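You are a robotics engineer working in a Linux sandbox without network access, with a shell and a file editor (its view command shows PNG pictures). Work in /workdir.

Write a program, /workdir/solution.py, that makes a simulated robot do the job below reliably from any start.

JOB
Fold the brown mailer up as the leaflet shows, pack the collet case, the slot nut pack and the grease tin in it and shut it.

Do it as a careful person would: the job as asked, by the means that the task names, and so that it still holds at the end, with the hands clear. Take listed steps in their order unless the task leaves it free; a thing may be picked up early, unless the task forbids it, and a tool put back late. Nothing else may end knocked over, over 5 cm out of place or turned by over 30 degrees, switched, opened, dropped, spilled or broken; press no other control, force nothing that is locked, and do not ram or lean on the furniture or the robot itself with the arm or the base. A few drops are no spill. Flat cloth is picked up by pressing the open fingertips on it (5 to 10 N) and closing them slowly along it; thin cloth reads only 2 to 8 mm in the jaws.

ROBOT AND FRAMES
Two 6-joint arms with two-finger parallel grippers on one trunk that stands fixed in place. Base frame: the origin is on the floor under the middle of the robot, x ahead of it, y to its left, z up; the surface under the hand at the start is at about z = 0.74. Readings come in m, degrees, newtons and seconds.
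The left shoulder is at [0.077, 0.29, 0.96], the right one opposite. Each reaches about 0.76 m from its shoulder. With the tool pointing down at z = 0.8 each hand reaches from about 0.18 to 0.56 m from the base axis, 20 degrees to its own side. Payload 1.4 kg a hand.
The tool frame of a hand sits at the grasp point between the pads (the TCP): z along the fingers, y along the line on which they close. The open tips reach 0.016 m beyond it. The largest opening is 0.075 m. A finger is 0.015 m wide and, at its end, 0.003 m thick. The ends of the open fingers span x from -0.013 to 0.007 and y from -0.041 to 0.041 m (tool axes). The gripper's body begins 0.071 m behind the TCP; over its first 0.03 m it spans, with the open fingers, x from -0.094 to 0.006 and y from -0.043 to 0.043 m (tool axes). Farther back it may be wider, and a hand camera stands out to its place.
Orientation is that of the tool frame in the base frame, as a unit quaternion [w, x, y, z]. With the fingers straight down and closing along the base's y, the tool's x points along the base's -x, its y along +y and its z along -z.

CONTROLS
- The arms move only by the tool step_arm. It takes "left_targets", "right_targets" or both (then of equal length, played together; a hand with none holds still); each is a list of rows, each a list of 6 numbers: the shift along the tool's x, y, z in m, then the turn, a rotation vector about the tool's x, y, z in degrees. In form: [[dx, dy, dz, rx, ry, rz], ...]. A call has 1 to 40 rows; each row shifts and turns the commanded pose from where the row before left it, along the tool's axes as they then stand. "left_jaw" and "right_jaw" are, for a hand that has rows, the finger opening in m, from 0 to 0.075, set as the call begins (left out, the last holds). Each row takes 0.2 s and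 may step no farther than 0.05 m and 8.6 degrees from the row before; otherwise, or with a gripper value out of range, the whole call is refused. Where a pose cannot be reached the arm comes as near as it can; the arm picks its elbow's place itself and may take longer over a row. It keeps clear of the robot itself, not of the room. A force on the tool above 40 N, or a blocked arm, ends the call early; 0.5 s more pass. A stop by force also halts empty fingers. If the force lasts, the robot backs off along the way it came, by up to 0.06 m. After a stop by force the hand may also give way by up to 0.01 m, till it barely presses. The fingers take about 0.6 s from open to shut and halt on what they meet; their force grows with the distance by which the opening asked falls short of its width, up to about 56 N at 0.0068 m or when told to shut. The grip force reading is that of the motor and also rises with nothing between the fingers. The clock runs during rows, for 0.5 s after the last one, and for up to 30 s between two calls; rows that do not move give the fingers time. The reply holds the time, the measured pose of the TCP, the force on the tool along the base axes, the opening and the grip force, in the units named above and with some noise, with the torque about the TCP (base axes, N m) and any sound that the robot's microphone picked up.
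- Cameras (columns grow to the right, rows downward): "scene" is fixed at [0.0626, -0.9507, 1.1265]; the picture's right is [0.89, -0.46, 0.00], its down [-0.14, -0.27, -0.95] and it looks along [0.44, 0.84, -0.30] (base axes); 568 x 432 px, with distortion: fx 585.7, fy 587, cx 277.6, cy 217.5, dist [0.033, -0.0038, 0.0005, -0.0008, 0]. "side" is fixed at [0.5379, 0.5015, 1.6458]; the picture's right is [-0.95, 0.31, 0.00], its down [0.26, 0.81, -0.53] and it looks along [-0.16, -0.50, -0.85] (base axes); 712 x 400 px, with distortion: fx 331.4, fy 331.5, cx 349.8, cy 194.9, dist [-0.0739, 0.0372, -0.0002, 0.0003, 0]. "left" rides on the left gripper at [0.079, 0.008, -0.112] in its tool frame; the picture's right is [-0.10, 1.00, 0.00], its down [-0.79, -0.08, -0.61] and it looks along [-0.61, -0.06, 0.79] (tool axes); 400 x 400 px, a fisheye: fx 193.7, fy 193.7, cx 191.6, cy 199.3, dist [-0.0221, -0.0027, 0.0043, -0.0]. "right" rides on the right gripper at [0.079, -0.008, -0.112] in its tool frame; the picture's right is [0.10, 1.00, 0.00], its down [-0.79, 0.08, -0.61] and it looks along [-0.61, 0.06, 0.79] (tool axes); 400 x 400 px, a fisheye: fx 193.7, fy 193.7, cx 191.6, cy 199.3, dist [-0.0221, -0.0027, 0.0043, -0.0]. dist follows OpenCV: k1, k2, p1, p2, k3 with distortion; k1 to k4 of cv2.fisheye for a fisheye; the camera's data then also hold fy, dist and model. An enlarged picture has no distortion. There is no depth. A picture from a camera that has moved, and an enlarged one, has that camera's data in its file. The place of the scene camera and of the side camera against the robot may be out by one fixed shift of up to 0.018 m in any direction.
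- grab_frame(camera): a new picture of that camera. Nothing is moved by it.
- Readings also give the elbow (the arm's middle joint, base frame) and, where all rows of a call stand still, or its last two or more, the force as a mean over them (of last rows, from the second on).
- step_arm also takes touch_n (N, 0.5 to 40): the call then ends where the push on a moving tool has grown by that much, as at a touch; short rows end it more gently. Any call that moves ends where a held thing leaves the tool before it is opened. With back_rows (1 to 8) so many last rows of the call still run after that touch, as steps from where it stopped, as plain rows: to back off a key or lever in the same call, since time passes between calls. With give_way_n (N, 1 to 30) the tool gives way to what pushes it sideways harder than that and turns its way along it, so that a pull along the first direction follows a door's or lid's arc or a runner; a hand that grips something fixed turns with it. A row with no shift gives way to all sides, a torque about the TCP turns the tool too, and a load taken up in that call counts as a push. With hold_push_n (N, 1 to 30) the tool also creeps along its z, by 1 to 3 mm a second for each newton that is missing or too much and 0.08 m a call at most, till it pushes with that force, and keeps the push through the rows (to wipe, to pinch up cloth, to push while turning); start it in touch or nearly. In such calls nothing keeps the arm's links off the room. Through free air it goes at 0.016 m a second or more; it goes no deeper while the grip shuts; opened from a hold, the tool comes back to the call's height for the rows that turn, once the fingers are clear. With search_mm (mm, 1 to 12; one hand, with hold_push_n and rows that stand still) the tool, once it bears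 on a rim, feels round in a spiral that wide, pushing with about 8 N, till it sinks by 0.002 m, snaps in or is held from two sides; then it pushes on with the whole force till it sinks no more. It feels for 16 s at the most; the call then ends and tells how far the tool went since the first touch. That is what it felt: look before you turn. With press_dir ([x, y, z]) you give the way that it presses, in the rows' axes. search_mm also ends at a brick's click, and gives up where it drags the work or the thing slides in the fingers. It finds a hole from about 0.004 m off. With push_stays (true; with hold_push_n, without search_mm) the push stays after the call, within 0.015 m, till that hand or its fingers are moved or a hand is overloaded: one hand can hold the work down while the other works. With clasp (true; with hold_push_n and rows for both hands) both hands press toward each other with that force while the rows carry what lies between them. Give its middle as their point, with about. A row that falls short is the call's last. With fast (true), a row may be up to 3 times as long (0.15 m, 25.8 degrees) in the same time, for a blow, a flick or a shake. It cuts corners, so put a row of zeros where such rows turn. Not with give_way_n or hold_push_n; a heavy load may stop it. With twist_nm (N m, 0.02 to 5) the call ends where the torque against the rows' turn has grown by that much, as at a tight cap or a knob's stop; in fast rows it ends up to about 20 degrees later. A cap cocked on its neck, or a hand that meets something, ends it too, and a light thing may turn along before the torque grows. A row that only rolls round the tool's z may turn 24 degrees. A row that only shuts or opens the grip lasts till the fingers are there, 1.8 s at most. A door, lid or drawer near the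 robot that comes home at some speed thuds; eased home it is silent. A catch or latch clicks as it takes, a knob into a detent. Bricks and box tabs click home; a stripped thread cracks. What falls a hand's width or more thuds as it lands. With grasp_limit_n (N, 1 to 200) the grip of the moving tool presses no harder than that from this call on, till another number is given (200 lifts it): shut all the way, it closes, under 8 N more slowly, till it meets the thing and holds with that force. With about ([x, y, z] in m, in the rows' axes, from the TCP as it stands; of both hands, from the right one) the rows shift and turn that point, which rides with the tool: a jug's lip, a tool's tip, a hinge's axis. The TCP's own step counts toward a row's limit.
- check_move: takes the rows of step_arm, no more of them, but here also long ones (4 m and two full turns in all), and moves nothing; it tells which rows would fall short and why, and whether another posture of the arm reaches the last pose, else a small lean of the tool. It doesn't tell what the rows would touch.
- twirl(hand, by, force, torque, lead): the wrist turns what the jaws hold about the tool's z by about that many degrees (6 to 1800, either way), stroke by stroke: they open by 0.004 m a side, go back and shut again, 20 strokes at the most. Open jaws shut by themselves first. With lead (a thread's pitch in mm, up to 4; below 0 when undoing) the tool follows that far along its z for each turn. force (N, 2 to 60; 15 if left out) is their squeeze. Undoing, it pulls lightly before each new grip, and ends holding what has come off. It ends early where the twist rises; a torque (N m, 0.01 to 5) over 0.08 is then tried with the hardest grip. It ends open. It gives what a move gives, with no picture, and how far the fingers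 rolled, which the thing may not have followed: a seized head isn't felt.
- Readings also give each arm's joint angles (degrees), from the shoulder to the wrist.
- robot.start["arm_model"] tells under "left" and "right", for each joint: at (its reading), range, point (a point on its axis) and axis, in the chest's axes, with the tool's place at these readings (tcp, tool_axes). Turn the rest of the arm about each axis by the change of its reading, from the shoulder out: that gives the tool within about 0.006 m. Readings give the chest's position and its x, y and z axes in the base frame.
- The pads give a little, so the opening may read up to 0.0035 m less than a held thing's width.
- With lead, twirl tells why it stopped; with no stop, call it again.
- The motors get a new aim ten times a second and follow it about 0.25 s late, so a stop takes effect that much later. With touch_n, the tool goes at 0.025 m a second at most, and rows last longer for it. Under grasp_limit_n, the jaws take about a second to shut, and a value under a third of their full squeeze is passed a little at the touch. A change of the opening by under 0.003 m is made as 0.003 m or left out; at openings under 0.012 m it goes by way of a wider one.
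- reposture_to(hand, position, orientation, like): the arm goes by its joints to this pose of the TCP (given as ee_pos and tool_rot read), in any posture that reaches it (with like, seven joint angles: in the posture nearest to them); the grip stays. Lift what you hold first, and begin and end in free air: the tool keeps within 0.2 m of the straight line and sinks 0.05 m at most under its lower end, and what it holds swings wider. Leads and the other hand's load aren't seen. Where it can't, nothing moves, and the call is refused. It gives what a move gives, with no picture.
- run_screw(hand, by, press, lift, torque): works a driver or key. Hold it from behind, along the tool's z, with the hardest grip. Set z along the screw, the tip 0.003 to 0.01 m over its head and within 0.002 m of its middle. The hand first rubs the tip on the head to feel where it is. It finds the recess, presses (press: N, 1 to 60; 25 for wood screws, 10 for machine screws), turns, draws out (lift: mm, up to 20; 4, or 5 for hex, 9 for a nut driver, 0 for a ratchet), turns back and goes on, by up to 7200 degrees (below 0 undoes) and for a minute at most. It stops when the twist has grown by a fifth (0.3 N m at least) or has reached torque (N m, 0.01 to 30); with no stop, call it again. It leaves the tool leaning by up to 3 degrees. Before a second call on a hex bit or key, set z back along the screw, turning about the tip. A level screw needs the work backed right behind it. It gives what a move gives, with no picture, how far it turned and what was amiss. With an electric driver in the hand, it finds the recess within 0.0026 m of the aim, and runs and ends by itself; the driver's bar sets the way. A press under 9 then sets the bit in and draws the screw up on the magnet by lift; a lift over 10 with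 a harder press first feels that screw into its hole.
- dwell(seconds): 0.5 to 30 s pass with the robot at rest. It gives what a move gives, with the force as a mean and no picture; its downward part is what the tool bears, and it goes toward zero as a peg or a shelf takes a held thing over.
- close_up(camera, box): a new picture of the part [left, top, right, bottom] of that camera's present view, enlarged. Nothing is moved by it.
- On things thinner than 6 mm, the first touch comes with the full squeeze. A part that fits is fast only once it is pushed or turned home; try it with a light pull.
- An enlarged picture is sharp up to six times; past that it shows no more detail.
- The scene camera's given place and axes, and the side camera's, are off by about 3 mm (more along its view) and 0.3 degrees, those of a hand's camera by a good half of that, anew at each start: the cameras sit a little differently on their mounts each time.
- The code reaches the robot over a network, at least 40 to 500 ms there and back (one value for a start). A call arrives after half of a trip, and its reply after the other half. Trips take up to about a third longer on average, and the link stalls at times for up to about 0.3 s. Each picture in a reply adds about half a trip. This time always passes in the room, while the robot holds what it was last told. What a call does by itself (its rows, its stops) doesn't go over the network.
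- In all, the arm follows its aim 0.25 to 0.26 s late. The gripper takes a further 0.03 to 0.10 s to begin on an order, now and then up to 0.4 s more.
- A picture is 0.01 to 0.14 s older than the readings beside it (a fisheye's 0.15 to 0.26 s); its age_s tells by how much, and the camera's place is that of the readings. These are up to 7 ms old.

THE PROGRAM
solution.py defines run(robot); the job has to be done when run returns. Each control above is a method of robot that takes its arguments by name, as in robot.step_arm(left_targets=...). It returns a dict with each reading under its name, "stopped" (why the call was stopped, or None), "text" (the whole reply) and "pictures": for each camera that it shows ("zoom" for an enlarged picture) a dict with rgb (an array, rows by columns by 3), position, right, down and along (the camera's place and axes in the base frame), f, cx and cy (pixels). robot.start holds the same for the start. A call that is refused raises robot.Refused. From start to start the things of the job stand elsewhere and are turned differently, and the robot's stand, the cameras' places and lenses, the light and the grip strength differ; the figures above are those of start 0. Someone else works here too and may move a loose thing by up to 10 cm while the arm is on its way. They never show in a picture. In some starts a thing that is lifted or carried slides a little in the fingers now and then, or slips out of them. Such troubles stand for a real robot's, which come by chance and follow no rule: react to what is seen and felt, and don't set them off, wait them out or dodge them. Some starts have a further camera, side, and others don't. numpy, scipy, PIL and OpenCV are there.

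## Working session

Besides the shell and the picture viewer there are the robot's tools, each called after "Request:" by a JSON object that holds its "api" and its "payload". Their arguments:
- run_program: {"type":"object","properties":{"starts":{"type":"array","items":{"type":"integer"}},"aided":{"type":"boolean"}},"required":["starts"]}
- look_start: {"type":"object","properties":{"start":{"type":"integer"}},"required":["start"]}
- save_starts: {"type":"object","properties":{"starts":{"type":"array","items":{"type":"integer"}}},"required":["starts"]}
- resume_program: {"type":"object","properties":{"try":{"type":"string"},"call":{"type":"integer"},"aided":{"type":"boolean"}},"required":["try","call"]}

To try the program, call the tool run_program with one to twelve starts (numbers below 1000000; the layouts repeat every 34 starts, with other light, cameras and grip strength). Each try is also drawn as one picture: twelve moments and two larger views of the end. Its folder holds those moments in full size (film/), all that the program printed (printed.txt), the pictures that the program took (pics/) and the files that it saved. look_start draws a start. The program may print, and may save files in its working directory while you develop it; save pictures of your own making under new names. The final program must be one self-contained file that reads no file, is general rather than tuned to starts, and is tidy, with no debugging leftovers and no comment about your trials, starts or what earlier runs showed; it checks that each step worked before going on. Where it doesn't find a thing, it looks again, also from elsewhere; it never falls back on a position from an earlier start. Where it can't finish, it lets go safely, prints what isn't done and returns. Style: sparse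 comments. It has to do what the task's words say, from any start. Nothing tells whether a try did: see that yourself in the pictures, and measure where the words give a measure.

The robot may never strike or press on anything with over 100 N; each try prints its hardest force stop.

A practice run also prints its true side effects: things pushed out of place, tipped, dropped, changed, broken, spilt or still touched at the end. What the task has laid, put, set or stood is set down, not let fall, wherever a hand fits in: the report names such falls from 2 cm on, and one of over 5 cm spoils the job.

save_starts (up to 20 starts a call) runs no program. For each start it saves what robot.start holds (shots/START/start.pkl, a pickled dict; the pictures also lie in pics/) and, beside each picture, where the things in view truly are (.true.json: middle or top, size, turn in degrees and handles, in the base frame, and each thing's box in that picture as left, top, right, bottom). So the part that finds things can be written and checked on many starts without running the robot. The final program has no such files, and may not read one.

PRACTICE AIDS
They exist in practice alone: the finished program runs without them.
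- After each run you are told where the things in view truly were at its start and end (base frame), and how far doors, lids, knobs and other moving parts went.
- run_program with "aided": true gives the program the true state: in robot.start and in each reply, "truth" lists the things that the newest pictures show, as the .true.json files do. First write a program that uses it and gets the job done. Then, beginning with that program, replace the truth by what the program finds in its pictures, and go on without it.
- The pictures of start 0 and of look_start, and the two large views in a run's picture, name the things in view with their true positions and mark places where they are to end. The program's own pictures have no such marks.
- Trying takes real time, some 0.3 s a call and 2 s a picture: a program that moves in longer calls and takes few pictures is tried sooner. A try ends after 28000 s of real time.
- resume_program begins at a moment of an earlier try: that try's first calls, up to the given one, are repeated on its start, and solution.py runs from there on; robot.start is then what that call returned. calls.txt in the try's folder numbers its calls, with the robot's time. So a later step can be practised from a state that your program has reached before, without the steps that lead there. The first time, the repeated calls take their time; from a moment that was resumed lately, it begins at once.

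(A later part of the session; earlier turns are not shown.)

```bash
cd /workdir && cat src/g_fold.py
```

```text
# ---------------------------------------------------------------- folding
# Card springs back, so walls and ears are bent to their stop at 140 degrees and held there for a while.
# Front wall, its ear, skew of the fingers, push, downward push.
FRONT_ROLL = ((0, 35, 6, 0, 0), (40, 34, 22, 0, 0), (70, 26, 42, 0, 0), (100, 6, 56, 0, 0), (120, 0, 58, 0, 0), (143, -6, 57, 0, 3))
# Back wall, lid, its wing, skew of the fingers, push, downward push.
BACK_ROLL = ((0, 0, 33, 20, 0, 0), (25, 3, 25, 5, 2, 0), (60, 4, 15, -15, 2, 0), (84, 4, 5, -23, 1.5, 0), (84, 4, 5, -23, 1, 3.5))
BACK_OVER = ((100, 4, 0, -27, 1, 4), (115, 2, -3, -27, 0, 4), (128, 3, -5, -27, 0, 4), (141, 4, -5, -27, 0, 5))
# Outer wall, wall top, inner wall, tilt and dip of the hand, jaw, push, reach along the inner wall, inward pull.
SIDE_SWEEP = ((8, 0, 0, 54, 9, 0, 0, 33, 0), (25, 5, 5, 54, 12, 0, .5, 33, 0), (45, 10, 6, 48, 22, 0, 1, 33, 0),
              (70, 16, 8, 33, 32, 12, 1, 33, 0), (90, 20, 10, 20, 36, 22, 1.5, 31, 0))
SIDE_CREASE = ((90, 38, 17, 12, 38, 50, 3, 20, 0), (90, 66, 17, 8, 38, 60, 4.5, 17, 1.4), (90, 82, 22, 4, 38, 60, 6, 18, 1.8),
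               (90, 80, 20, 4, 38, 60, 3, 18, 1.8))
# At the first side the ears still stand high under the wall's top, so both fingertips press, the outer one close to it.
SIDE_PRESS = ((90, 38, 17, 8, 38, 20, 3, 24, 0), (90, 66, 17, -6, 36, 20, 4.5, 25, 1.4), (90, 88, 10, -6, 32, 20, 12, 26, 2),
              (90, 80, 22, -6, 34, 20, 3, 26, 2.5), (90, 80, 24, -6, 36, 40, 3, 26, 2.5), (90, 80, 28, 0, 38, 60, 3, 28, 2))
SIDE_ROLL = ((90, 86, 42, 0, 38, 60, 3.5, 34, 1.5), (90, 88, 58, 0, 36, 56, 3, 42, 1))
SIDE = 'outer', 'top', 'inner'
SPRUNG = 52, 44, 70
ACROSS = aim(Rz(15) @ Ry(22) @ ALONG, A([0, -1, 0]))


def partway(stages, angle):
    """The stage at which the first column has this angle, and the stages that follow it."""
    return A([np.interp(angle, A(stages)[:, 0], column) for column in A(stages).T]), [stage for stage in stages if stage[0] > angle + 5]


class Folder(Mover):
    def inspect(self, changed=None):
        """Also notice a locked side that has sprung open."""
        super().inspect(changed)
        for arm in list(self.locked):
            state = self.state.copy()
            state[[3 + CREASES.index(name + END[arm.side]) for name in SIDE]] = SPRUNG
            if agreement(self.views, state) > agreement(self.views, self.state):
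                print('a side wall has sprung open')
                self.locked.remove(arm)
                self.locate(state)

    def hold(self, arm, u, v, R, force=14, over=45):
        """Press the card to the table with shut fingertips."""
        def pose(height, push=0):
            return self.at(arm, (u, v, height), R, CORNER, -push * UP)

        self.travel({arm: pose(over)}, {arm: 0})
        self.rig.move(arm, pose(14), rest=0)
        self.rig.move(arm, pose(3), pose(3, 3), pose(3, force), speed=25)
        tell(self, f'hold {u} {v} {force}', arm, CORNER)

    def hold_base(self, arm):
        self.hold(arm, -24, 3, lean(188, 44, 183), 11, 85)

    def leave_base(self, arm):
        self.shift(arm, (0, 0, 40), (-60, 0, 50), (-90, 0, 10), rest=0)

    def prise(self, arm, edge, length, turn, dip, angle, moment=110, press=6, jaw=75, give=12):
        """Lift a flat flap by friction, one pad pushing on its free edge while the other finger just clears the card."""
        edge = A([*edge, 0.])
        crease = edge + ALONG * length

        def lying(gap, height=0, inward=0, down=0):
            return self.at(arm, edge - ALONG * gap + UP * height, R, at, ALONG * inward - UP * down)

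        def arc(a, radius=length, press=0., torque=0.):
            out, up = UP * sin(a) - ALONG * cos(a), UP * cos(a) + ALONG * sin(a)
            return self.at(arm, crease + out * radius, R, at, torque * up - press * out)

        def lift(angles):
            self.rig.move(arm, *(arc(a, length, press, moment / length * min(1, a / give)) for a in angles), speed=40)
            along, _, up = self.local(arm, at) - crease
            tell(self, f'prised {np.degrees(np.arctan2(up, -along)):.0f} r{np.hypot(along, up):.0f}/{length}', arm, at)
            return np.degrees(np.arctan2(up, -along)), np.hypot(along, up)

        for clearance in (9.5, 6, 14):
            R = Rz(turn) @ askew(180, np.degrees(clearance / jaw), -90, dip)
            at = fingertip(R, -ALONG, jaw)
            self.travel({arm: lying(12, 35)}, {arm: jaw})
            self.rig.move(arm, lying(12, 10), rest=0)
            self.rig.move(arm, lying(12), lying(11, 0, 0, 3.5), lying(0, 0, 2, 3.5), lying(0, 0, press + 1, 3), speed=25)
            now, radius = lift((8, 16, 24))
            if radius > length - 13:
                break
            self.rig.move(arm, arc(35, radius), lying(12, 35), speed=50)
        else:
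            raise Trouble('the finger slips off the edge')
        now, radius = lift(np.arange(32, angle + 1, 8))
        if now < angle - 3:
            now, radius = lift([min(2 * angle - now, angle + 16)])
        self.rig.move(arm, arc(now - 3), arc(now - 10, length + 16), arc(now - 10, length + 36), speed=40)
        tell(self, 'let go')
        if now > angle + 9:
            raise Trouble('the finger slips off the edge')

    def fork(self, panel, angles, spot, skew, push=0, down=0):
        """The left jaws on both faces of a flap, the fingers turned by `skew` in its plane."""
        pose = self.on_panel(self.left, panel, angles, (*spot, 0), aim((cos(skew), sin(skew), 0), A([0, -1, 0])), TIP, UP * push)
        pose.push -= UP * down
        return pose

    def wing_fork(self, back, lid, wing, *how):
        return self.fork('wingL', {'back': back, 'lid': lid, 'wingL': wing}, (-102, 160), *how)

    def ear_fork(self, front, ear, skew, *how):
        """The fingers turn about the middle of their pads, 9 mm behind the tips."""
        return self.fork('front earL', {'front': front, 'front earL': ear}, (9 * cos(skew) - 117, 9 * sin(skew) - 80), skew, *how)

    def pinch(self, fork, wall):
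        """Slip one finger under a raised flap and shut the other on it."""
        def pose(out, height):
            return Pose(fork.place + self.axes @ (-out, 0, height), fork.R)

        rig, arm = self.rig, self.left
        jaw, height = np.interp(wall, (0, 25), (32, 40)), np.interp(wall, (0, 25), (6.5, 3))
        self.travel({arm: pose(40, 30)}, {arm: jaw})
        rig.move(arm, pose(40, height + .5), speed=40)
        rig.settle(arm)
        rig.move(arm, pose(0, height), speed=40)
        rig.grip(arm, 0)
        tell(self, 'shut', arm)
        self.still_pinched(arm)

    def still_pinched(self, arm):
        if not 1 < arm.width < 5:
            raise Trouble('the card is not between the fingers')

    def raise_front(self):
        """Take the front wall by its left ear and roll it up."""
        rig, (L, R), front = self.rig, self.arms, max(self.angles['front'], 0)
        start, stages = partway(FRONT_ROLL, front * (front > 6))
        self.hold(R, -30, 15, lean(185, 38, 185), 14)
        if front + self.angles['front earL'] < 20:
            self.prise(L, (-140, -75), 50, 0, 3, 40, 55, 4.5)
        self.pinch(self.ear_fork(*start), front)
        rig.move(L, *(self.ear_fork(*stage) for stage in stages), speed=50)
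        tell(self, 'over', L)
        self.still_pinched(L)
        rig.wait(16)
        rig.move(L, self.ear_fork(110, 0, 58, 0, 2), self.ear_fork(86, 0, 58, 0, 2), speed=50)
        tell(self, 'back', L)
        rig.grip(L, 30)
        self.shift(L, (-35, 0, 55))
        self.shift(R, UP * 45, rest=0)
        tell(self, 'out')

    def raise_back(self):
        """Take the lid by its left wing and roll it up, and the back wall with it."""
        rig, (L, R), back = self.rig, self.arms, max(self.angles['back'], 0)
        start, stages = partway(BACK_ROLL, back * (back > 6))
        if back < 10:
            self.hold(R, -45, 162, lean(232, 36, -80), 12)
            if self.angles['wingL'] < 20:
                self.prise(L, (-125.8, 168), 44, 0, 22, 40)
            self.pinch(self.wing_fork(*BACK_ROLL[0]), 0)
            self.shift(R, UP * 80, rest=0)
        self.hold(R, -50, 0, lean(188, 45, 195), 14, 70)
        if back >= 10:
            self.pinch(self.wing_fork(back, self.angles['lid'], *start[2:4]), back)
        rig.move(L, *(self.wing_fork(*stage) for stage in stages), speed=50)
        tell(self, 'up', L)
        self.still_pinched(L)
        self.shift(R, (0, 0, 30), (-170, -20, 30), rest=0)
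        rig.move(L, *(self.wing_fork(*stage) for stage in BACK_OVER), speed=50)
        tell(self, 'over', L)
        self.still_pinched(L)
        rig.wait(14)
        rig.move(L, self.wing_fork(120, 0, -5, -27, 0, 2), self.wing_fork(100, 0, -3, -27, 0, 1), self.wing_fork(88, -2, 0, -27), speed=50)
        rig.grip(L, 30)
        self.shift(L, (-60, -10, 25))
        tell(self, 'out')

    def fold_ear(self, arm, wall):
        """Push an ear round to its stop with the fingertips, so that it comes to rest near square."""
        s, name = (1 if wall == 'back' else -1), wall + ' earL'

        def pose(a, push=0., beyond=0, lift=0):
            late = np.clip((a - 30) / 50, 0, 1)
            turn, shift = panel_frames({wall: 82 + 8 * late, name: a})[name]
            if s > 0:
                R, at, radius = lean(230 - 10 * late, 50 + 5 * late, 302 + 8 * late), TIP + (1 - late) * A([7, 0, -16]), 49 - 13 * late
            else:
                R, at, radius = lean(185, 45, 190), TIP, 36
            place = turn @ (-90 - radius - beyond, s * (75 - (4 - 2 * s) * late), -2 - 3 * late) + shift + UP * lift
            return self.at(arm, place, R, at, turn @ (push * A([.8 * (1 - late), -.4 * late, 0]) * (s > 0) + push * UP))

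        gap = -3 if s > 0 else -20
        self.travel({arm: pose(gap, 0, 30, 60)}, {arm: 0})
        self.rig.move(arm, pose(gap, 0, 30), pose(gap, 0, 8), speed=60)
        self.rig.move(arm, pose(0, .5), pose(30, 1), *(pose(a, 1.5) for a in (60, 90, 115, 142)), speed=45)
        tell(self, 'ear', arm)
        self.rig.wait(8)
        self.rig.move(arm, pose(130), pose(100), pose(70), pose(60, 0, 40, 20), pose(60, 0, 50, 70), speed=60)
        tell(self, 'out')

    def hook(self, arm, u, v):
        """A fingertip behind the lid's wing."""
        R = lean(195, 66, 195)
        return self.at(arm, (u, v, 114), R, fingertip(R, A([0, 1, 0]), 75) * [0, 1, 1])

    def erect(self):
        """Folding the ears has leant both walls outward: nudge them upright again."""
        (L, R), poke = self.arms, lean(180, 25, 180)

        def stage(u, v, front, height=40):
            return self.hook(L, u, v), self.at(R, (-55, front, height), poke, fingertip(poke, A([0, -1, 0]), 50) * [0, 1, 1])

        behind = np.interp(self.angles['back'], (55, 72), (160, 118))
        self.travel(dict(zip((L, R), stage(-165, behind, -82, 90))), {L: 75, R: 50})
        for stages in ([(-108, behind, -82), (-108, 50, -55)], [(-108, 75, -70), (-108, 100, -82), (-165, 100, -82, 90)]):
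            self.rig.lines(dict(zip((L, R), zip(*(stage(*s) for s in stages)))), speed=60)
            tell(self, 'erect')

    def on_side(self, arm, outer, top, inner, R, jaw, push=0., reach=33, lift=0, finger=ALONG):
        """A fingertip on the outer face of a side's inner wall."""
        return self.on_panel(arm, 'innerL', {'outerL': outer, 'topL': top, 'innerL': inner}, (-153.1 - reach, -3, lift - 3),
                             R, fingertip(R, finger, jaw) * [0, 1, 1], UP * push, True)

    def side_angles(self, arm):
        """How far a side's outer wall is raised, and how far its inner wall is bent against that."""
        outer, top, inner = (self.angles[name + END[arm.side]] for name in SIDE)
        return A([outer, top + inner])

    def lift_side(self, arm):
        """Get one finger under a flat side and crease it up far enough for the shut fingers."""
        def scoop(outer, reach, lift=0, push=0):
            top = max(outer / 10, bent * (outer > 10))
            return self.on_side(arm, outer, top, outer / 10, Rz(24) @ askew(180, 52, -90, 8), 32, push, reach, lift, -ALONG)

        raised, bent = self.side_angles(arm)
        if raised + bent < 14:
            self.prise(arm, (-204.2, 0), 54, 10, 8, 56, 125, 7, 52, 24)
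        self.travel({arm: scoop(0, 72, 35)}, {arm: 32})
        self.rig.move(arm, scoop(0, 68, 14), scoop(0, 64, 6.5), speed=25)
        self.rig.settle(arm)
        self.rig.move(arm, scoop(0, 44, 6.5), scoop(3, 37, 1), speed=30)
        tip = scoop(0, 0).at * [1, arm.side, 1]
        tell(self, 'under', arm, tip)
        if self.local(arm, tip)[0] < -199:
            raise Trouble('the finger does not get under the side')
        self.rig.move(arm, scoop(20, 35, 0, 1), scoop(40, 35, 0, 1), scoop(60, 35, 0, 1), scoop(40, 35), scoop(20, 37), scoop(10, 70), speed=55)
        tell(self, 'scooped')

    def clamp(self, arm, u, z, down=0, v=3, inward=0):
        return self.at(arm, (u, v, z), askew(180, 0, -90, 38), TIP, A([inward, 0, -down]))

    def shim(self, arm, out=0, height=0, push=0, v=-40):
        """Shut fingers laid across the top of a side wall."""
        return self.at(arm, (-85 - out, v, 59.5 + height), ACROSS, TIP - UP * 9, -push * UP)

    def hold_wall(self, arm):
        """Bear on the top of a locked side, which also seats its tabs; returns the holding pose."""
        poses = [self.shim(arm, 0, 0, push, 0) for push in (0, 3, 15)]
        self.travel({arm: self.shim(arm, 15, 35, 0, 0)}, {arm: 0})
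        self.rig.move(arm, self.shim(arm, 0, 8, 0, 0), speed=60, rest=0)
        self.rig.move(arm, *poses, speed=25)
        tell(self, 'wall held', arm, TIP - UP * 9)
        return poses[-1]

    def straddle(self, arm):
        """Bear on the card with open fingers, one on either side of a pair of ears; returns the holding pose."""
        poses = [self.clamp(arm, -95, 6, push, 6) for push in (0, 3, 11)]
        self.travel({arm: self.clamp(arm, -95, 75, 0, 6)}, {arm: 44})
        self.rig.move(arm, self.clamp(arm, -95, 16, 0, 6), speed=60, rest=0)
        self.rig.move(arm, *poses, speed=25)
        tell(self, 'straddle', arm)
        return poses[-1]

    def lock_side(self, arm, clicks, hold):
        """Wring a rolled side: each swing of the gripping hand drags the inner wall farther down, till both tabs click."""
        rig, other = self.rig, self.other(arm)

        def pose(tilt, down=0):
            return self.at(arm, (-89, -2, 28), Ry(tilt) @ askew(180, 0, -90, 38), A([0, 0, 7.]), -down * UP)

        def move(goal, speed=30, **options):
            """A stop also takes the push off the holding hand, which must press again."""
            with suppress(Trouble):
                if not other.push.any():
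                    rig.move(other, hold, speed=25)
            with suppress(Trouble):
                rig.move(arm, goal, speed=speed, **options)

        move(self.clamp(arm, -80, 18), jaw=32, rest=2)
        for start in 6 * (-24, -8, -8):
            move(pose(start), rest=2)
            move(pose(start, 5), jaw=0, rest=4)
            tilt = start
            for step in (-16, -8, -3, 2, 7, 11):
                if step >= start and rig.clicks < clicks and 7 < arm.width < 34:
                    tilt = step
                    move(pose(tilt, 14), 15)
                    tell(self, f'wring {tilt}', arm)
            missed = not 7 < arm.width < 34
            move(pose(min(tilt, 8)), rest=2)
            with suppress(Trouble):
                rig.grip(arm, max(arm.width + 20, 30))
            if rig.clicks >= clicks or missed:
                break
        move(self.clamp(arm, -89, 18), jaw=60, rest=2)
        move(self.clamp(arm, -89, 75), 60)

    def catch_side(self, arm):
        """Take up a rolled side that has sprung open: one finger raises its outer wall, the other bends its inner wall down."""
        def pose(u, z, tilt, jaw):
            R = Ry(-tilt) @ askew(180, 0, -90, 34)
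            return self.at(arm, (u, 0, z), R, fingertip(R, -ALONG, jaw) * [0, 1, 1])

        self.travel({arm: pose(-165, 70, 35, 70)}, {arm: 70})
        self.rig.move(arm, pose(-160, 36, 35, 70), pose(-97, 36, 35, 70), speed=60)
        tell(self, 'caught')
        for stage in ((-97, 34, 15, 50), (-97, 22, 0, 44)):
            self.rig.move(arm, pose(*stage), jaw=stage[3], speed=40)
            tell(self, 'caught')

    def sweep_side(self, arm, reached):
        """Sweep a side up with one fingertip and roll its inner wall over the ears."""
        raised, bent = self.side_angles(arm)

        def pose(outer, top, inner, tilt, dip, jaw, push, reach, inward, lift=0):
            R = Rz(np.interp(outer, (25, 70), (24, 0))) @ Ry(-tilt) @ askew(180, 0, -90, dip)
            pose = self.on_side(arm, outer, max(top, (bent - inner) * (outer > 20)), inner, R, jaw, push, reach, lift)
            pose.push += self.axes @ ALONG * arm.side * inward
            return pose

        def through(stages):
            for stage in stages:
                self.rig.move(arm, pose(*stage), jaw=stage[5], speed=50, rest=35 * (stage[6] > 10))
            tell(self, f'{stage}', arm, pose(*stage).at * [1, arm.side, 1])

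        if raised > 25:
            start, stages = partway(SIDE_SWEEP, raised)
            self.travel({arm: pose(*start[:6], 0, 33, 0, -35)}, {arm: start[5]})
            through([start, *stages])
        else:
            self.lift_side(arm)
            through([(8, 0, 0, 54, 9, 0, 0, 70, 0), *SIDE_SWEEP])
        reached((52, 15), (35, 20), (12, 10))
        for stage in (SIDE_CREASE if self.locked else SIDE_PRESS) + SIDE_ROLL:
            with suppress(Trouble):
                through([stage])

    def roll_side(self, arm, clicks, expected):
        """Roll a side in and lock it while the other hand holds the far end; `expected` follows how far it has got."""
        other, first, end = self.other(arm), not self.locked, END[arm.side]

        def reached(*angles):
            expected.update(zip((name + end for name in SIDE), angles))

        reached(*((self.angles[name + end], doubt) for name, doubt in zip(SIDE, (10, 12, 2))))
        if first:
            expected.update({'back': (80, 6), 'front': (82, 6)})
            self.square_up(self.stations[1])
            self.keep_upright(75)
        hold = self.straddle(other) if first else self.hold_wall(other)
        if (self.side_angles(arm) > (35, 55)).all():
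            self.catch_side(arm)
        else:
            self.sweep_side(arm, reached)
        self.lock_side(arm, clicks, hold)
        reached((70, 20), (60, 20), (80, 25))
        if self.rig.clicks >= clicks:
            self.locked.add(arm)
            reached((90, 2), (81, 0), (99, 0))
            expected.update({'back': (87, 4), 'front': (87, 4), 'front ear' + end: (90, 0), 'back ear' + end: (90, 0)})
        self.shift(other, (0, -9, 75), speed=80)
        tell(self, 'out')

    def carry_box(self, goal):
        """Clasp the box by its outer walls and slide it; gripping a wall would draw its tabs."""
        def hands(*places, **options):
            self.rig.lines({arm: [self.clamp(arm, *place) for place in places] for arm in self.arms}, **options)

        self.travel({arm: self.clamp(arm, -92, 75) for arm in self.arms}, {arm: 34 for arm in self.arms})
        hands((-92, 14), speed=60)
        hands((-90, 14), jaws={arm: 20 for arm in self.arms}, rest=3)
        hands((-85, 14, 0, 3, 1), (-85, 14, 0, 3, 5), speed=25)
        tell(self, 'clasped', self.left)
        tell(self, 'clasped', self.right)
        self.locate(np.r_[goal, self.state[3:]])
        hands((-85, 14, 0, 3, 5), speed=30, rest=2)
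        hands((-85, 14), (-90, 14), (-90, 80), speed=50)
        tell(self, 'carried')

    def square_box(self):
        station = self.stations[2]
        self.attempt('squaring the box up', lambda: self.carry_box(station.goal), None, lambda: station.suits(self.state), 2, needed=False)

    def stand(self, least, *names):
        return all(self.angles[name] > least for name in names)

    def keep_upright(self, least):
        self.attempt('setting the walls upright', self.erect, {'back': (81, 6), 'front': (82, 6)},
                     lambda: self.stand(least, 'back', 'front'), 2, needed=False)

    def fold_front(self):
        self.attempt('raising the front wall', self.raise_front, {'front': (82, 12), 'front earL': (0, 10)}, lambda: self.stand(70, 'front'), 7)

    def fold_back(self):
        def step():
            self.square_up(self.stations[0])
            self.raise_back()

        self.attempt('raising the back wall', step, {'back': (81, 12), 'lid': (0, 6), 'wingL': (0, 10)}, lambda: self.stand(70, 'back'), 7)

    def fold_ears(self):
        def unfolded(arm):
            return [wall for wall in ('back', 'front') if not self.stand(least - 4 * (wall == 'front'), f'{wall} ear{END[arm.side]}')]

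        def step(arm):
            self.square_up(self.stations[1])
            self.hold_base(self.other(arm))
            for wall in unfolded(arm):
                self.fold_ear(arm, wall)
            self.leave_base(self.other(arm))

        for least in (75, 75, 70, 65):
            for arm in self.arms:
                expected = {'back': (74, 6), 'front': (77, 6), **{f'{wall} ear{END[arm.side]}': (82, 10) for wall in unfolded(arm)}}
                self.keep_upright(66)
                self.attempt('folding the ears in', lambda: step(arm), expected, lambda: not unfolded(arm), 1, needed=False)
            self.keep_upright(79)
            if not any(map(unfolded, self.arms)):
                return
        raise Trouble('the ears do not stay folded in')

    def fold_sides(self):
        for _ in range(4):
            for arm in (self.right, self.left):
                clicks, expected = self.rig.clicks + 2, {}
                self.attempt('rolling a side wall in', lambda: self.roll_side(arm, clicks, expected), expected,
                             lambda: arm in self.locked or self.rig.clicks >= clicks, 7)
                if arm not in self.locked:
                    break
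            if len(self.locked) == 2:
                self.square_box()
            if len(self.locked) == 2:
                return
        raise Trouble('the side walls do not stay locked')
```

```bash
cd /workdir && cat src/f_move.py
```

```text
# ---------------------------------------------------------------- making room and bringing the mailer round
DIP = 26
BITE = 11
# Places on the flat mailer's edge that a fingertip can push, with the edge's outward direction.
EDGES = [(s * u, v, 90 - s * (90 - normal)) for s in (1, -1) for u, v, normal in (
    (204.2, 0, 0), (140, 76, 0), (140, -76, 0), (125.8, 171, 0), (128, 95.5, 60), (128, -95.5, -60), (104, 196.7, 70),
    (50, -106.6, -90), (40, 257.3, 90))]
# Where the fingers come low while folding.
LANES = [(s * u, v) for s in (1, -1) for u, v in ((235, -25), (235, 35), (170, -75), (170, 60), (160, 170), (0, 260), (110, 260))]


def clasps():
    """Pairs of edge places that face each other, with the direction from the first to the second and the edges' own."""
    for *a, out_a in EDGES:
        for *b, out_b in EDGES:
            way = np.degrees(np.arctan2(b[1] - a[1], b[0] - a[0]))
            skews = wrap(A([out_a + 180, out_b]) - way)
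            if abs(skews).max() < 24 and a != b:
                yield A([(*a, 0), (*b, 0)]), way, skews


def distance_to(states, spots):
    """For each cell of the table, how far it is from the mailer in these states and from fingers at these spots."""
    free = np.ones(GRID.shape[:2], 'u1')
    for state in states:
        for outline in np.split(rims(state)[0], CUTS):
            cv2.fillPoly(free, [cells(outline)[:, ::-1].copy()], 0)
    for spot in spots:
        cv2.circle(free, cells(spot)[::-1].tolist(), 35 // CELL, 0, -1)
    return cv2.distanceTransform(free, cv2.DIST_L2, 5) * CELL


class Station:
    """Where the mailer may lie for a step: ranges of x and y, and spheres round it (u, v, z, radius) that must clear the room."""

    def __init__(self, bench, xs, ys, outposts, wish):
        self.bench, self.outposts = bench, A(outposts, float)
        self.xs, self.ys = np.maximum(xs, bench.near + 85), np.minimum(ys, bench.left - 250)
        places = [A([x, y, -90]) for x in np.linspace(*self.xs, 5) for y in np.linspace(*self.ys, 12)]
        self.goal = max(places, key=lambda place: self.room(place) - np.linalg.norm((place[:2] - wish[:2]) * (.3, .06)))

    def room(self, state):
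        centres = self.outposts[:, :3] @ Rz(state[2]).T + (*state[:2], 0)
        return min((self.bench.room(centres) - self.outposts[:, 3]).min(), 22)

    def suits(self, state):
        x, y, yaw = state[:3]
        return (self.xs[0] - 5 < x < self.xs[1] + 9 and self.ys[0] - 18 < y < self.ys[1] + 10 and abs(yaw + 90) < 4.5
                and self.room(state) > self.room(self.goal) - 9)


class Mover(Job):
    def find(self, thing, arm=None):
        """Make sure where a thing lies: from where the arm stands, else in the last views, else by looking around."""
        def seen(views):
            return thing.refine(views, allowed, thing.place) or thing.refine(views, allowed, thing.search(views, allowed))

        allowed = self.bench.on_table(GRID) & (self.bench.off_leaflet(GRID) > 5)
        if seen([self.look(arm)] if arm else self.views):
            return
        targets = [(x, y, 0) for y in (-250, 300, 0, -450) for x in (400, 520)]
        for target in targets if thing.place is None else [thing.place, *targets]:
            hand = self.left if target[1] > self.centre[1] else self.right
            poses = [self.sight(hand, target, *sight) for sight in SIGHTS]
            pose = max(poses, key=lambda pose: min(self.ease(hand, pose, floor=60), 25))
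            if self.ease(hand, pose, floor=60) > 10:
                self.travel({self.other(hand): self.rest(self.other(hand))})
                self.travel({hand: pose}, rest=2)
                if seen([self.look(hand)]):
                    return
        raise Trouble(f'the {thing.name} is not to be found')

    def grasp(self, thing, place, heading, dip, height=0, push=0):
        """Jaws across a thing, the camera toward `heading`; the tool point is the middle of its underside."""
        R = askew(heading - 90, 0, heading, dip)
        at = TIP + R.T @ Rz(heading) @ A([(-15 - thing.berth[1]) * dip / DIP, 0, BITE - thing.size[2]])
        return Pose(place + UP * height, R, at, -push * UP)

    def grasp_ease(self, arm, thing, place, heading, dip):
        others = [other for other in self.things if other is not thing and other.place is not None]
        low = self.ease(arm, self.grasp(thing, place, heading, dip), jaw=thing.size[1] + 22, things=others)
        return low if low < 0 else min(low, self.ease(arm, self.grasp(thing, place, heading, dip, 60)))

    def best_grasp(self, thing, dips):
        """The arm, heading and dip that take a thing most freely, and how freely."""
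        headings = range(60, 301, 20) if thing.round else (thing.yaw % 360, (thing.yaw + 180) % 360)
        options = [(arm, heading, dip) for arm in self.arms for heading in headings for dip in dips]
        ease, _, best = max((min(self.grasp_ease(arm, thing, thing.place, heading, dip), 22) - abs(dip - DIP) / 12 - abs(heading - 180) / 90
                             + arm.side * (thing.place[1] - 30) / 80, -k, (arm, heading, dip)) for k, (arm, heading, dip) in enumerate(options))
        return best, self.grasp_ease(best[0], thing, thing.place, *best[1:])

    def holds(self, arm, thing):
        return thing.size[1] - 2.7 < arm.width < thing.size[1] + 3

    def carry(self, arm, thing, *waypoints, **options):
        if self.holds(arm, thing):
            self.rig.move(arm, *waypoints, **options)
        if not self.holds(arm, thing):
            raise Trouble(f'the {thing.name} is not in the hand')

    def pick_up(self, thing, dips, height):
        """Look at a thing from close by, take it and lift it; returns arm, heading and dip, or None if no grasp is free."""
        least = 3
        for _ in range(8):
            (arm, heading, dip), ease = self.best_grasp(thing, dips)
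            if ease < least:
                return None
            place, yaw = thing.place, thing.yaw
            self.travel({self.other(arm): self.rest(self.other(arm))})
            with suppress(Trouble):
                self.travel({arm: self.grasp(thing, place, heading, dip, 60)}, {arm: thing.size[1] + 22}, rest=2)
            self.find(thing, arm)
            turn = 0 if thing.round else wrap(2 * (thing.yaw - yaw)) / 2
            if np.linalg.norm(thing.place - place) > 15 or abs(turn) > 15:
                continue
            place, heading = thing.place, heading + turn
            try:
                self.rig.move(arm, self.grasp(thing, place, heading, dip, 28), speed=60, rest=0)
                self.rig.settle(arm)
                self.rig.move(arm, self.grasp(thing, place, heading, dip), speed=30)
                self.rig.grip(arm, thing.size[1] - 4.5, 5)
                self.carry(arm, thing, self.grasp(thing, place, heading, dip, height), speed=60)
                return arm, heading, dip
            except Trouble as trouble:
                print(f'picking up the {thing.name}: {trouble}')
                if 'reach' in str(trouble):
                    least = min(ease + 4, 22)
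            if self.holds(arm, thing):
                self.put_down(arm, thing, dip)
            else:
                self.back_off()
            self.find(thing, arm)
        raise Trouble(f'the {thing.name} cannot be picked up')

    def put_down(self, arm, thing, dip):
        """Lower a thing to the table where it is, if the hand still has it, and lift the hand."""
        at, (p, R) = self.grasp(thing, UP, 0, dip).at, arm.pose(arm.goal)
        thing.place, thing.yaw = (p + R @ at) * (1, 1, 0), np.degrees(np.arctan2(R[1, 0], R[0, 0]))
        if self.holds(arm, thing):
            low = Pose(thing.place, R, at)
            with suppress(Trouble):
                self.rig.move(arm, low, Pose(thing.place, R, at, -3 * UP), speed=25)
            self.rig.move(arm, low, jaw=thing.size[1] + 16, rest=3)
        self.rig.move(arm, Pose(thing.place + UP * 60, R, at), speed=60, rest=2)

    def park(self, thing, now, later):
        """Set a thing down where it is out of the way now and, if it can be, later as well."""
        held = self.pick_up(thing, (DIP, 38, 12, 0, -15, -25), 40)
        if not held:
            raise Trouble(f'the {thing.name} is out of reach')
        arm, heading, dip = held
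        start, apart = thing.place, np.full(now.shape, 130.)
        for other in self.things:
            if other is not thing and other.place is not None:
                apart = np.minimum(apart, np.linalg.norm(GRID - other.place, axis=2))
        merit = np.minimum(later, 75) + apart / 3 - np.linalg.norm(GRID - start, axis=2) / 25 + np.minimum(self.bench.room(GRID), 130) / 6
        merit[(now < thing.radius + 18) | (apart < 85) | ~self.bench.on_table(GRID, thing.radius + 15)] = -np.inf
        spots, merit = GRID[::4, ::4].reshape(-1, 3), merit[::4, ::4].ravel()
        order = np.argsort(-merit)[:np.isfinite(merit).sum()]
        choices = ((spot, turn, bow) for spot in spots[order] for turn in (180, 180 - 35 * arm.side, 180 - 70 * arm.side, 180 + 35 * arm.side)
                   if min(self.grasp_ease(arm, thing, spot, turn, d) for d in (dip, DIP)) > 14 for bow in (0, 50, 100))
        for spot, turn, bow in choices:
            way = [self.grasp(thing, start + (spot - start) * s - ALONG * bow * sin(180 * s ** .6), heading + (turn - heading) * s, dip, 40)
                   for s in np.linspace(0, 1, 10)[1:]]
            if min(self.ease(arm, pose, jaw=thing.size[1]) for pose in way) > 2 and self.bench.room(A([pose.place for pose in way])).min() > thing.radius:
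                break
        else:
            spot, turn, way = start, heading, [self.grasp(thing, start, heading, dip, 40)]
        with suppress(Trouble):
            self.carry(arm, thing, *way, self.grasp(thing, spot, turn, dip, 12), speed=90, rest=0)
        self.put_down(arm, thing, dip)
        self.find(thing, arm)
        if spot is start:
            raise Trouble(f'there is no room to put the {thing.name} aside')

    def clear(self, now, later):
        """Move aside whatever lies in the area needed now; True if anything had to be moved."""
        moved = False
        for _ in range(8):
            blocking = [thing for thing in self.things if now[tuple(cells(thing.place))] < thing.radius + 6]
            if not blocking:
                return moved
            self.park(max(blocking, key=lambda thing: self.best_grasp(thing, (DIP, 12))[1]), now, later)
            moved = True
        raise Trouble('the things cannot be got out of the way')

    def span(self):
        """Jaw opening for sliding the mailer: narrower once the lid stands, to keep the hands off its wings."""
        return 44 if self.angles['back'] > 30 else 75

    def pad(self, arm, clasp, state, dip, gap=0, height=0, down=0., squeeze=0., pull=NO_FORCE):
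        """The outer finger's pad against the flat mailer's edge."""
        (spots, way, skews), axes, k = clasp, Rz(state[2]), self.arms.index(arm)
        R = Rz(skews[k]) @ askew(way + 90 + 90 * arm.side, np.degrees(9.2 / self.span()), way - 90, dip)
        inward = arm.side * unit(spots[1] - spots[0])
        place = (*state[:2], height) + axes @ (spots[k] - inward * gap) - ALONG * max(height - 10, 0) / 3
        return Pose(place, axes @ R, fingertip(R, -inward, self.span()), axes @ inward * squeeze + pull - down * UP)

    def stroke(self, clasp, path):
        """How far along a path this clasp can take the mailer, and each hand's dip."""
        def reach(arm, dip):
            for k, state in enumerate(path):
                pose = self.pad(arm, clasp, state, dip, 8)
                if abs(wrap(state[2] + clasp[1] + 90)) > 48 or not self.bench.on_table(pose.place, 12) or self.ease(arm, pose) < 9:
                    return k
            return len(path)

        best = [max((reach(arm, dip), -dip) for dip in (3, 14, 26)) for arm in self.arms]
        return min(best)[0] - 1, [-dip for _, dip in best]

    def routes(self, goal):
        """Ways to the goal on which the mailer clears the leaflet and the wall, the shortest first."""
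        def middle(state):
            return A([*(state[:2] + (Rz(state[2]) @ MIDDLE)[:2]), state[2]])

        def room(path):
            return min(self.bench.room(outline @ Rz(yaw).T + (x, y, 0)).min() for x, y, yaw in path)

        outline, start, end = rims(flat(0, 0, 0))[0][::4], middle(self.state), middle(goal)
        end[2] = start[2] + wrap(end[2] - start[2])
        turns = [start[:2], end[:2], *((x, end[1] + y) for x in np.minimum((400, 440), self.bench.wall - 238) for y in (-40, 0, 40, 80, 120))]
        ways = [[start, end], *([start, (*turn, start[2]), (*turn, end[2]), end] for turn in turns)]
        ways += [[start, (*turn, (start[2] + end[2]) / 2), end] for turn in turns[2:]]
        paths = []
        for way in map(A, ways):
            path = [start]
            for a, b in zip(way, way[1:]):
                path += list(np.linspace(a, b, 1 + int(np.ceil(np.linalg.norm((b - a) / (25, 25, 7)))))[1:])
            paths.append(A([(*(point[:2] - (Rz(point[2]) @ MIDDLE)[:2]), point[2]) for point in path]))
        least = min(room(paths[0][[0, -1]]) - 2, 10)
        return sorted((path for path in paths if room(path) > least), key=len)

    def plan(self, goal):
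        """The strokes that bring the mailer to its goal: each a clasp, the dips and a path."""
        plans = []
        for path in self.routes(goal):
            strokes = []
            while len(path) > 1:
                _, (steps, dips), clasp = max(((found[0] - abs(clasp[2]).max() / 10 - 5 * self.slips.count(clasp[0].tolist()) + 3 * (found[0] == len(path) - 1), found, clasp) for clasp in clasps()
                                               for found in [self.stroke(clasp, path)]), key=lambda choice: (choice[1][0] > 0, choice[0]))
                if steps < 1:
                    break
                strokes.append((clasp, dips, path[:steps + 1]))
                path = path[steps:]
            else:
                plans.append(strokes)
                if len(strokes) == 1 or len(plans) == 3:
                    break
        if not plans:
            raise Trouble('the mailer cannot be brought within reach')
        return min(plans, key=len)

    def drag(self, clasp, dips, path):
        """Clasp the flat mailer between two finger pads and slide it along a path."""
        def hands(state, *how, pulls=(NO_FORCE, NO_FORCE)):
            return {arm: self.pad(arm, clasp, state, dip, *how, pull=pull) for arm, dip, pull in zip(self.arms, dips, pulls)}

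        def through(*stages, **options):
            return self.rig.lines({arm: [stage[arm] for stage in stages] for arm in self.arms}, **options)

        here, end = path[0], path[-1]
        self.travel(hands(here, 9, 45), {arm: self.span() for arm in self.arms})
        through(hands(here, 9, 10), rest=0)
        through(hands(here, 9, 0), hands(here, 9, 0, 3), speed=25)
        through(hands(here, 0, 0, 3, 2), hands(here, 0, 0, 2, 6), speed=25)
        for k, (a, b) in enumerate(zip(path, path[1:])):
            tips = [arm.point(pose.at) for arm, pose in hands(a).items()]
            tell(self, f'span {np.linalg.norm(tips[1] - tips[0]) - np.linalg.norm(clasp[0][1] - clasp[0][0]):.0f} z {tips[0][2]:.1f} {tips[1][2]:.1f}') if k < 2 else 0
            if np.linalg.norm(tips[1] - tips[0]) < np.linalg.norm(clasp[0][1] - clasp[0][0]) - 32:
                raise Trouble('a finger slips off the edge')
            steps = (*(b - a)[:2], 0) + clasp[0] @ (Rz(b[2]) - Rz(a[2])).T
            through(hands(b, 0, 0, 1, 6, pulls=[.8 * step / (np.linalg.norm(step) + 2) for step in steps]), speed=60, rest=0)
            self.locate(np.r_[b, self.state[3:]])
        through(hands(end, 0, 0, .8, 5), hands(end, 0, 2, 0, 1), hands(end, 10, 4), hands(end, 14, 45), speed=50)

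    def choose_stations(self):
        """Where the mailer is to lie while its long walls are raised, for its ears and sides, and for packing."""
        first = Station(self.bench, (376, 388), (20, 75), ((126, 202, 86, 22), (235, 60, 20, 10), (140, 105, 0, 5), (77, 257, 0, 0)), (384, 35))
        second = Station(self.bench, (362, 386), (20, 135), ((274, 85, 58, 22), (335, 22, 42, 22), (356, 35, 179, 52), (374, 15, 171, 52)), first.goal)
        third = Station(self.bench, (390, 394), (20, 70), ((228, 23, 72, 22), (283, 73, 176, 26), (308, 23, 212, 52)), (392, 35))
        self.stations = first, second, third

    def square_up(self, station):
        """Slide the mailer, one or both long walls raised, by the ends of its flat sides."""
        def slide():
            def room(arm, dip):
                return min(15, *(self.room(arm, self.pad(arm, clasp, state, dip, 12, height), self.span()) for state in path for height in (0, 45)))

            clasp = A([(-204.2, 0, 0), (204.2, 0, 0)]), 0, (0, 0)
            path = np.linspace(self.state[:3], station.goal, 2 + int(np.linalg.norm((self.state[:3] - station.goal) / (25, 25, 7))))
            self.drag(clasp, [max((3, 14, 26, 36), key=lambda dip: room(arm, dip)) for arm in self.arms], path)

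        if all(abs(self.angles['outer' + end]) + abs(self.angles['top' + end] + self.angles['inner' + end]) < 7 for end in 'LR'):
            self.attempt('squaring the mailer up', slide, {wall: (self.angles[wall], 4) for wall in ('back', 'front')},
                         lambda: station.suits(self.state), 2, needed=False)

    def make_way(self):
        """Put aside what is in the way, or else slide the mailer on by one stroke; True once all is in place."""
        goal, second = (station.goal for station in self.stations[:2])
        lanes = [(x, y, 0) + Rz(yaw) @ (u, v, 0) for x, y, yaw in (goal, second) for u, v in LANES]
        for thing in self.things:
            self.find(thing)
        if self.stations[0].suits(self.state):
            self.work_area = distance_to([self.state, flat(*second)], lanes)
            return not self.clear(self.work_area, self.work_area)
        strokes = self.plan(goal)
        areas = [([flat(*state) for state in path], [self.pad(arm, clasp, state, 0, 8).place for state in path for arm in self.arms])
                 for clasp, _, path in strokes]
        later = distance_to(sum((area[0] for area in areas), [flat(*second)]), sum((area[1] for area in areas), lanes))
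        if not self.clear(distance_to(*areas[0]), later):
            self.aimed = strokes[0]
            self.drag(*strokes[0])

    def arrange(self):
        """Bring the mailer before the robot with its lid away from it, and put the things out of the way."""
        self.choose_stations()
        troubles = 0
        for _ in range(24):
            self.aimed = None
            try:
                if self.make_way():
                    return
            except Trouble as trouble:
                print(f'bringing the mailer into place: {trouble}')
                self.back_off()
                troubles += 1
                if troubles > 8:
                    break
            self.inspect()
            if self.aimed and (abs(wrap(self.state[:3] - self.aimed[2][-1])) > (20, 20, 8)).any():
                self.slips.append(self.aimed[0][0].tolist())
        raise Trouble('the mailer cannot be brought into place')
```

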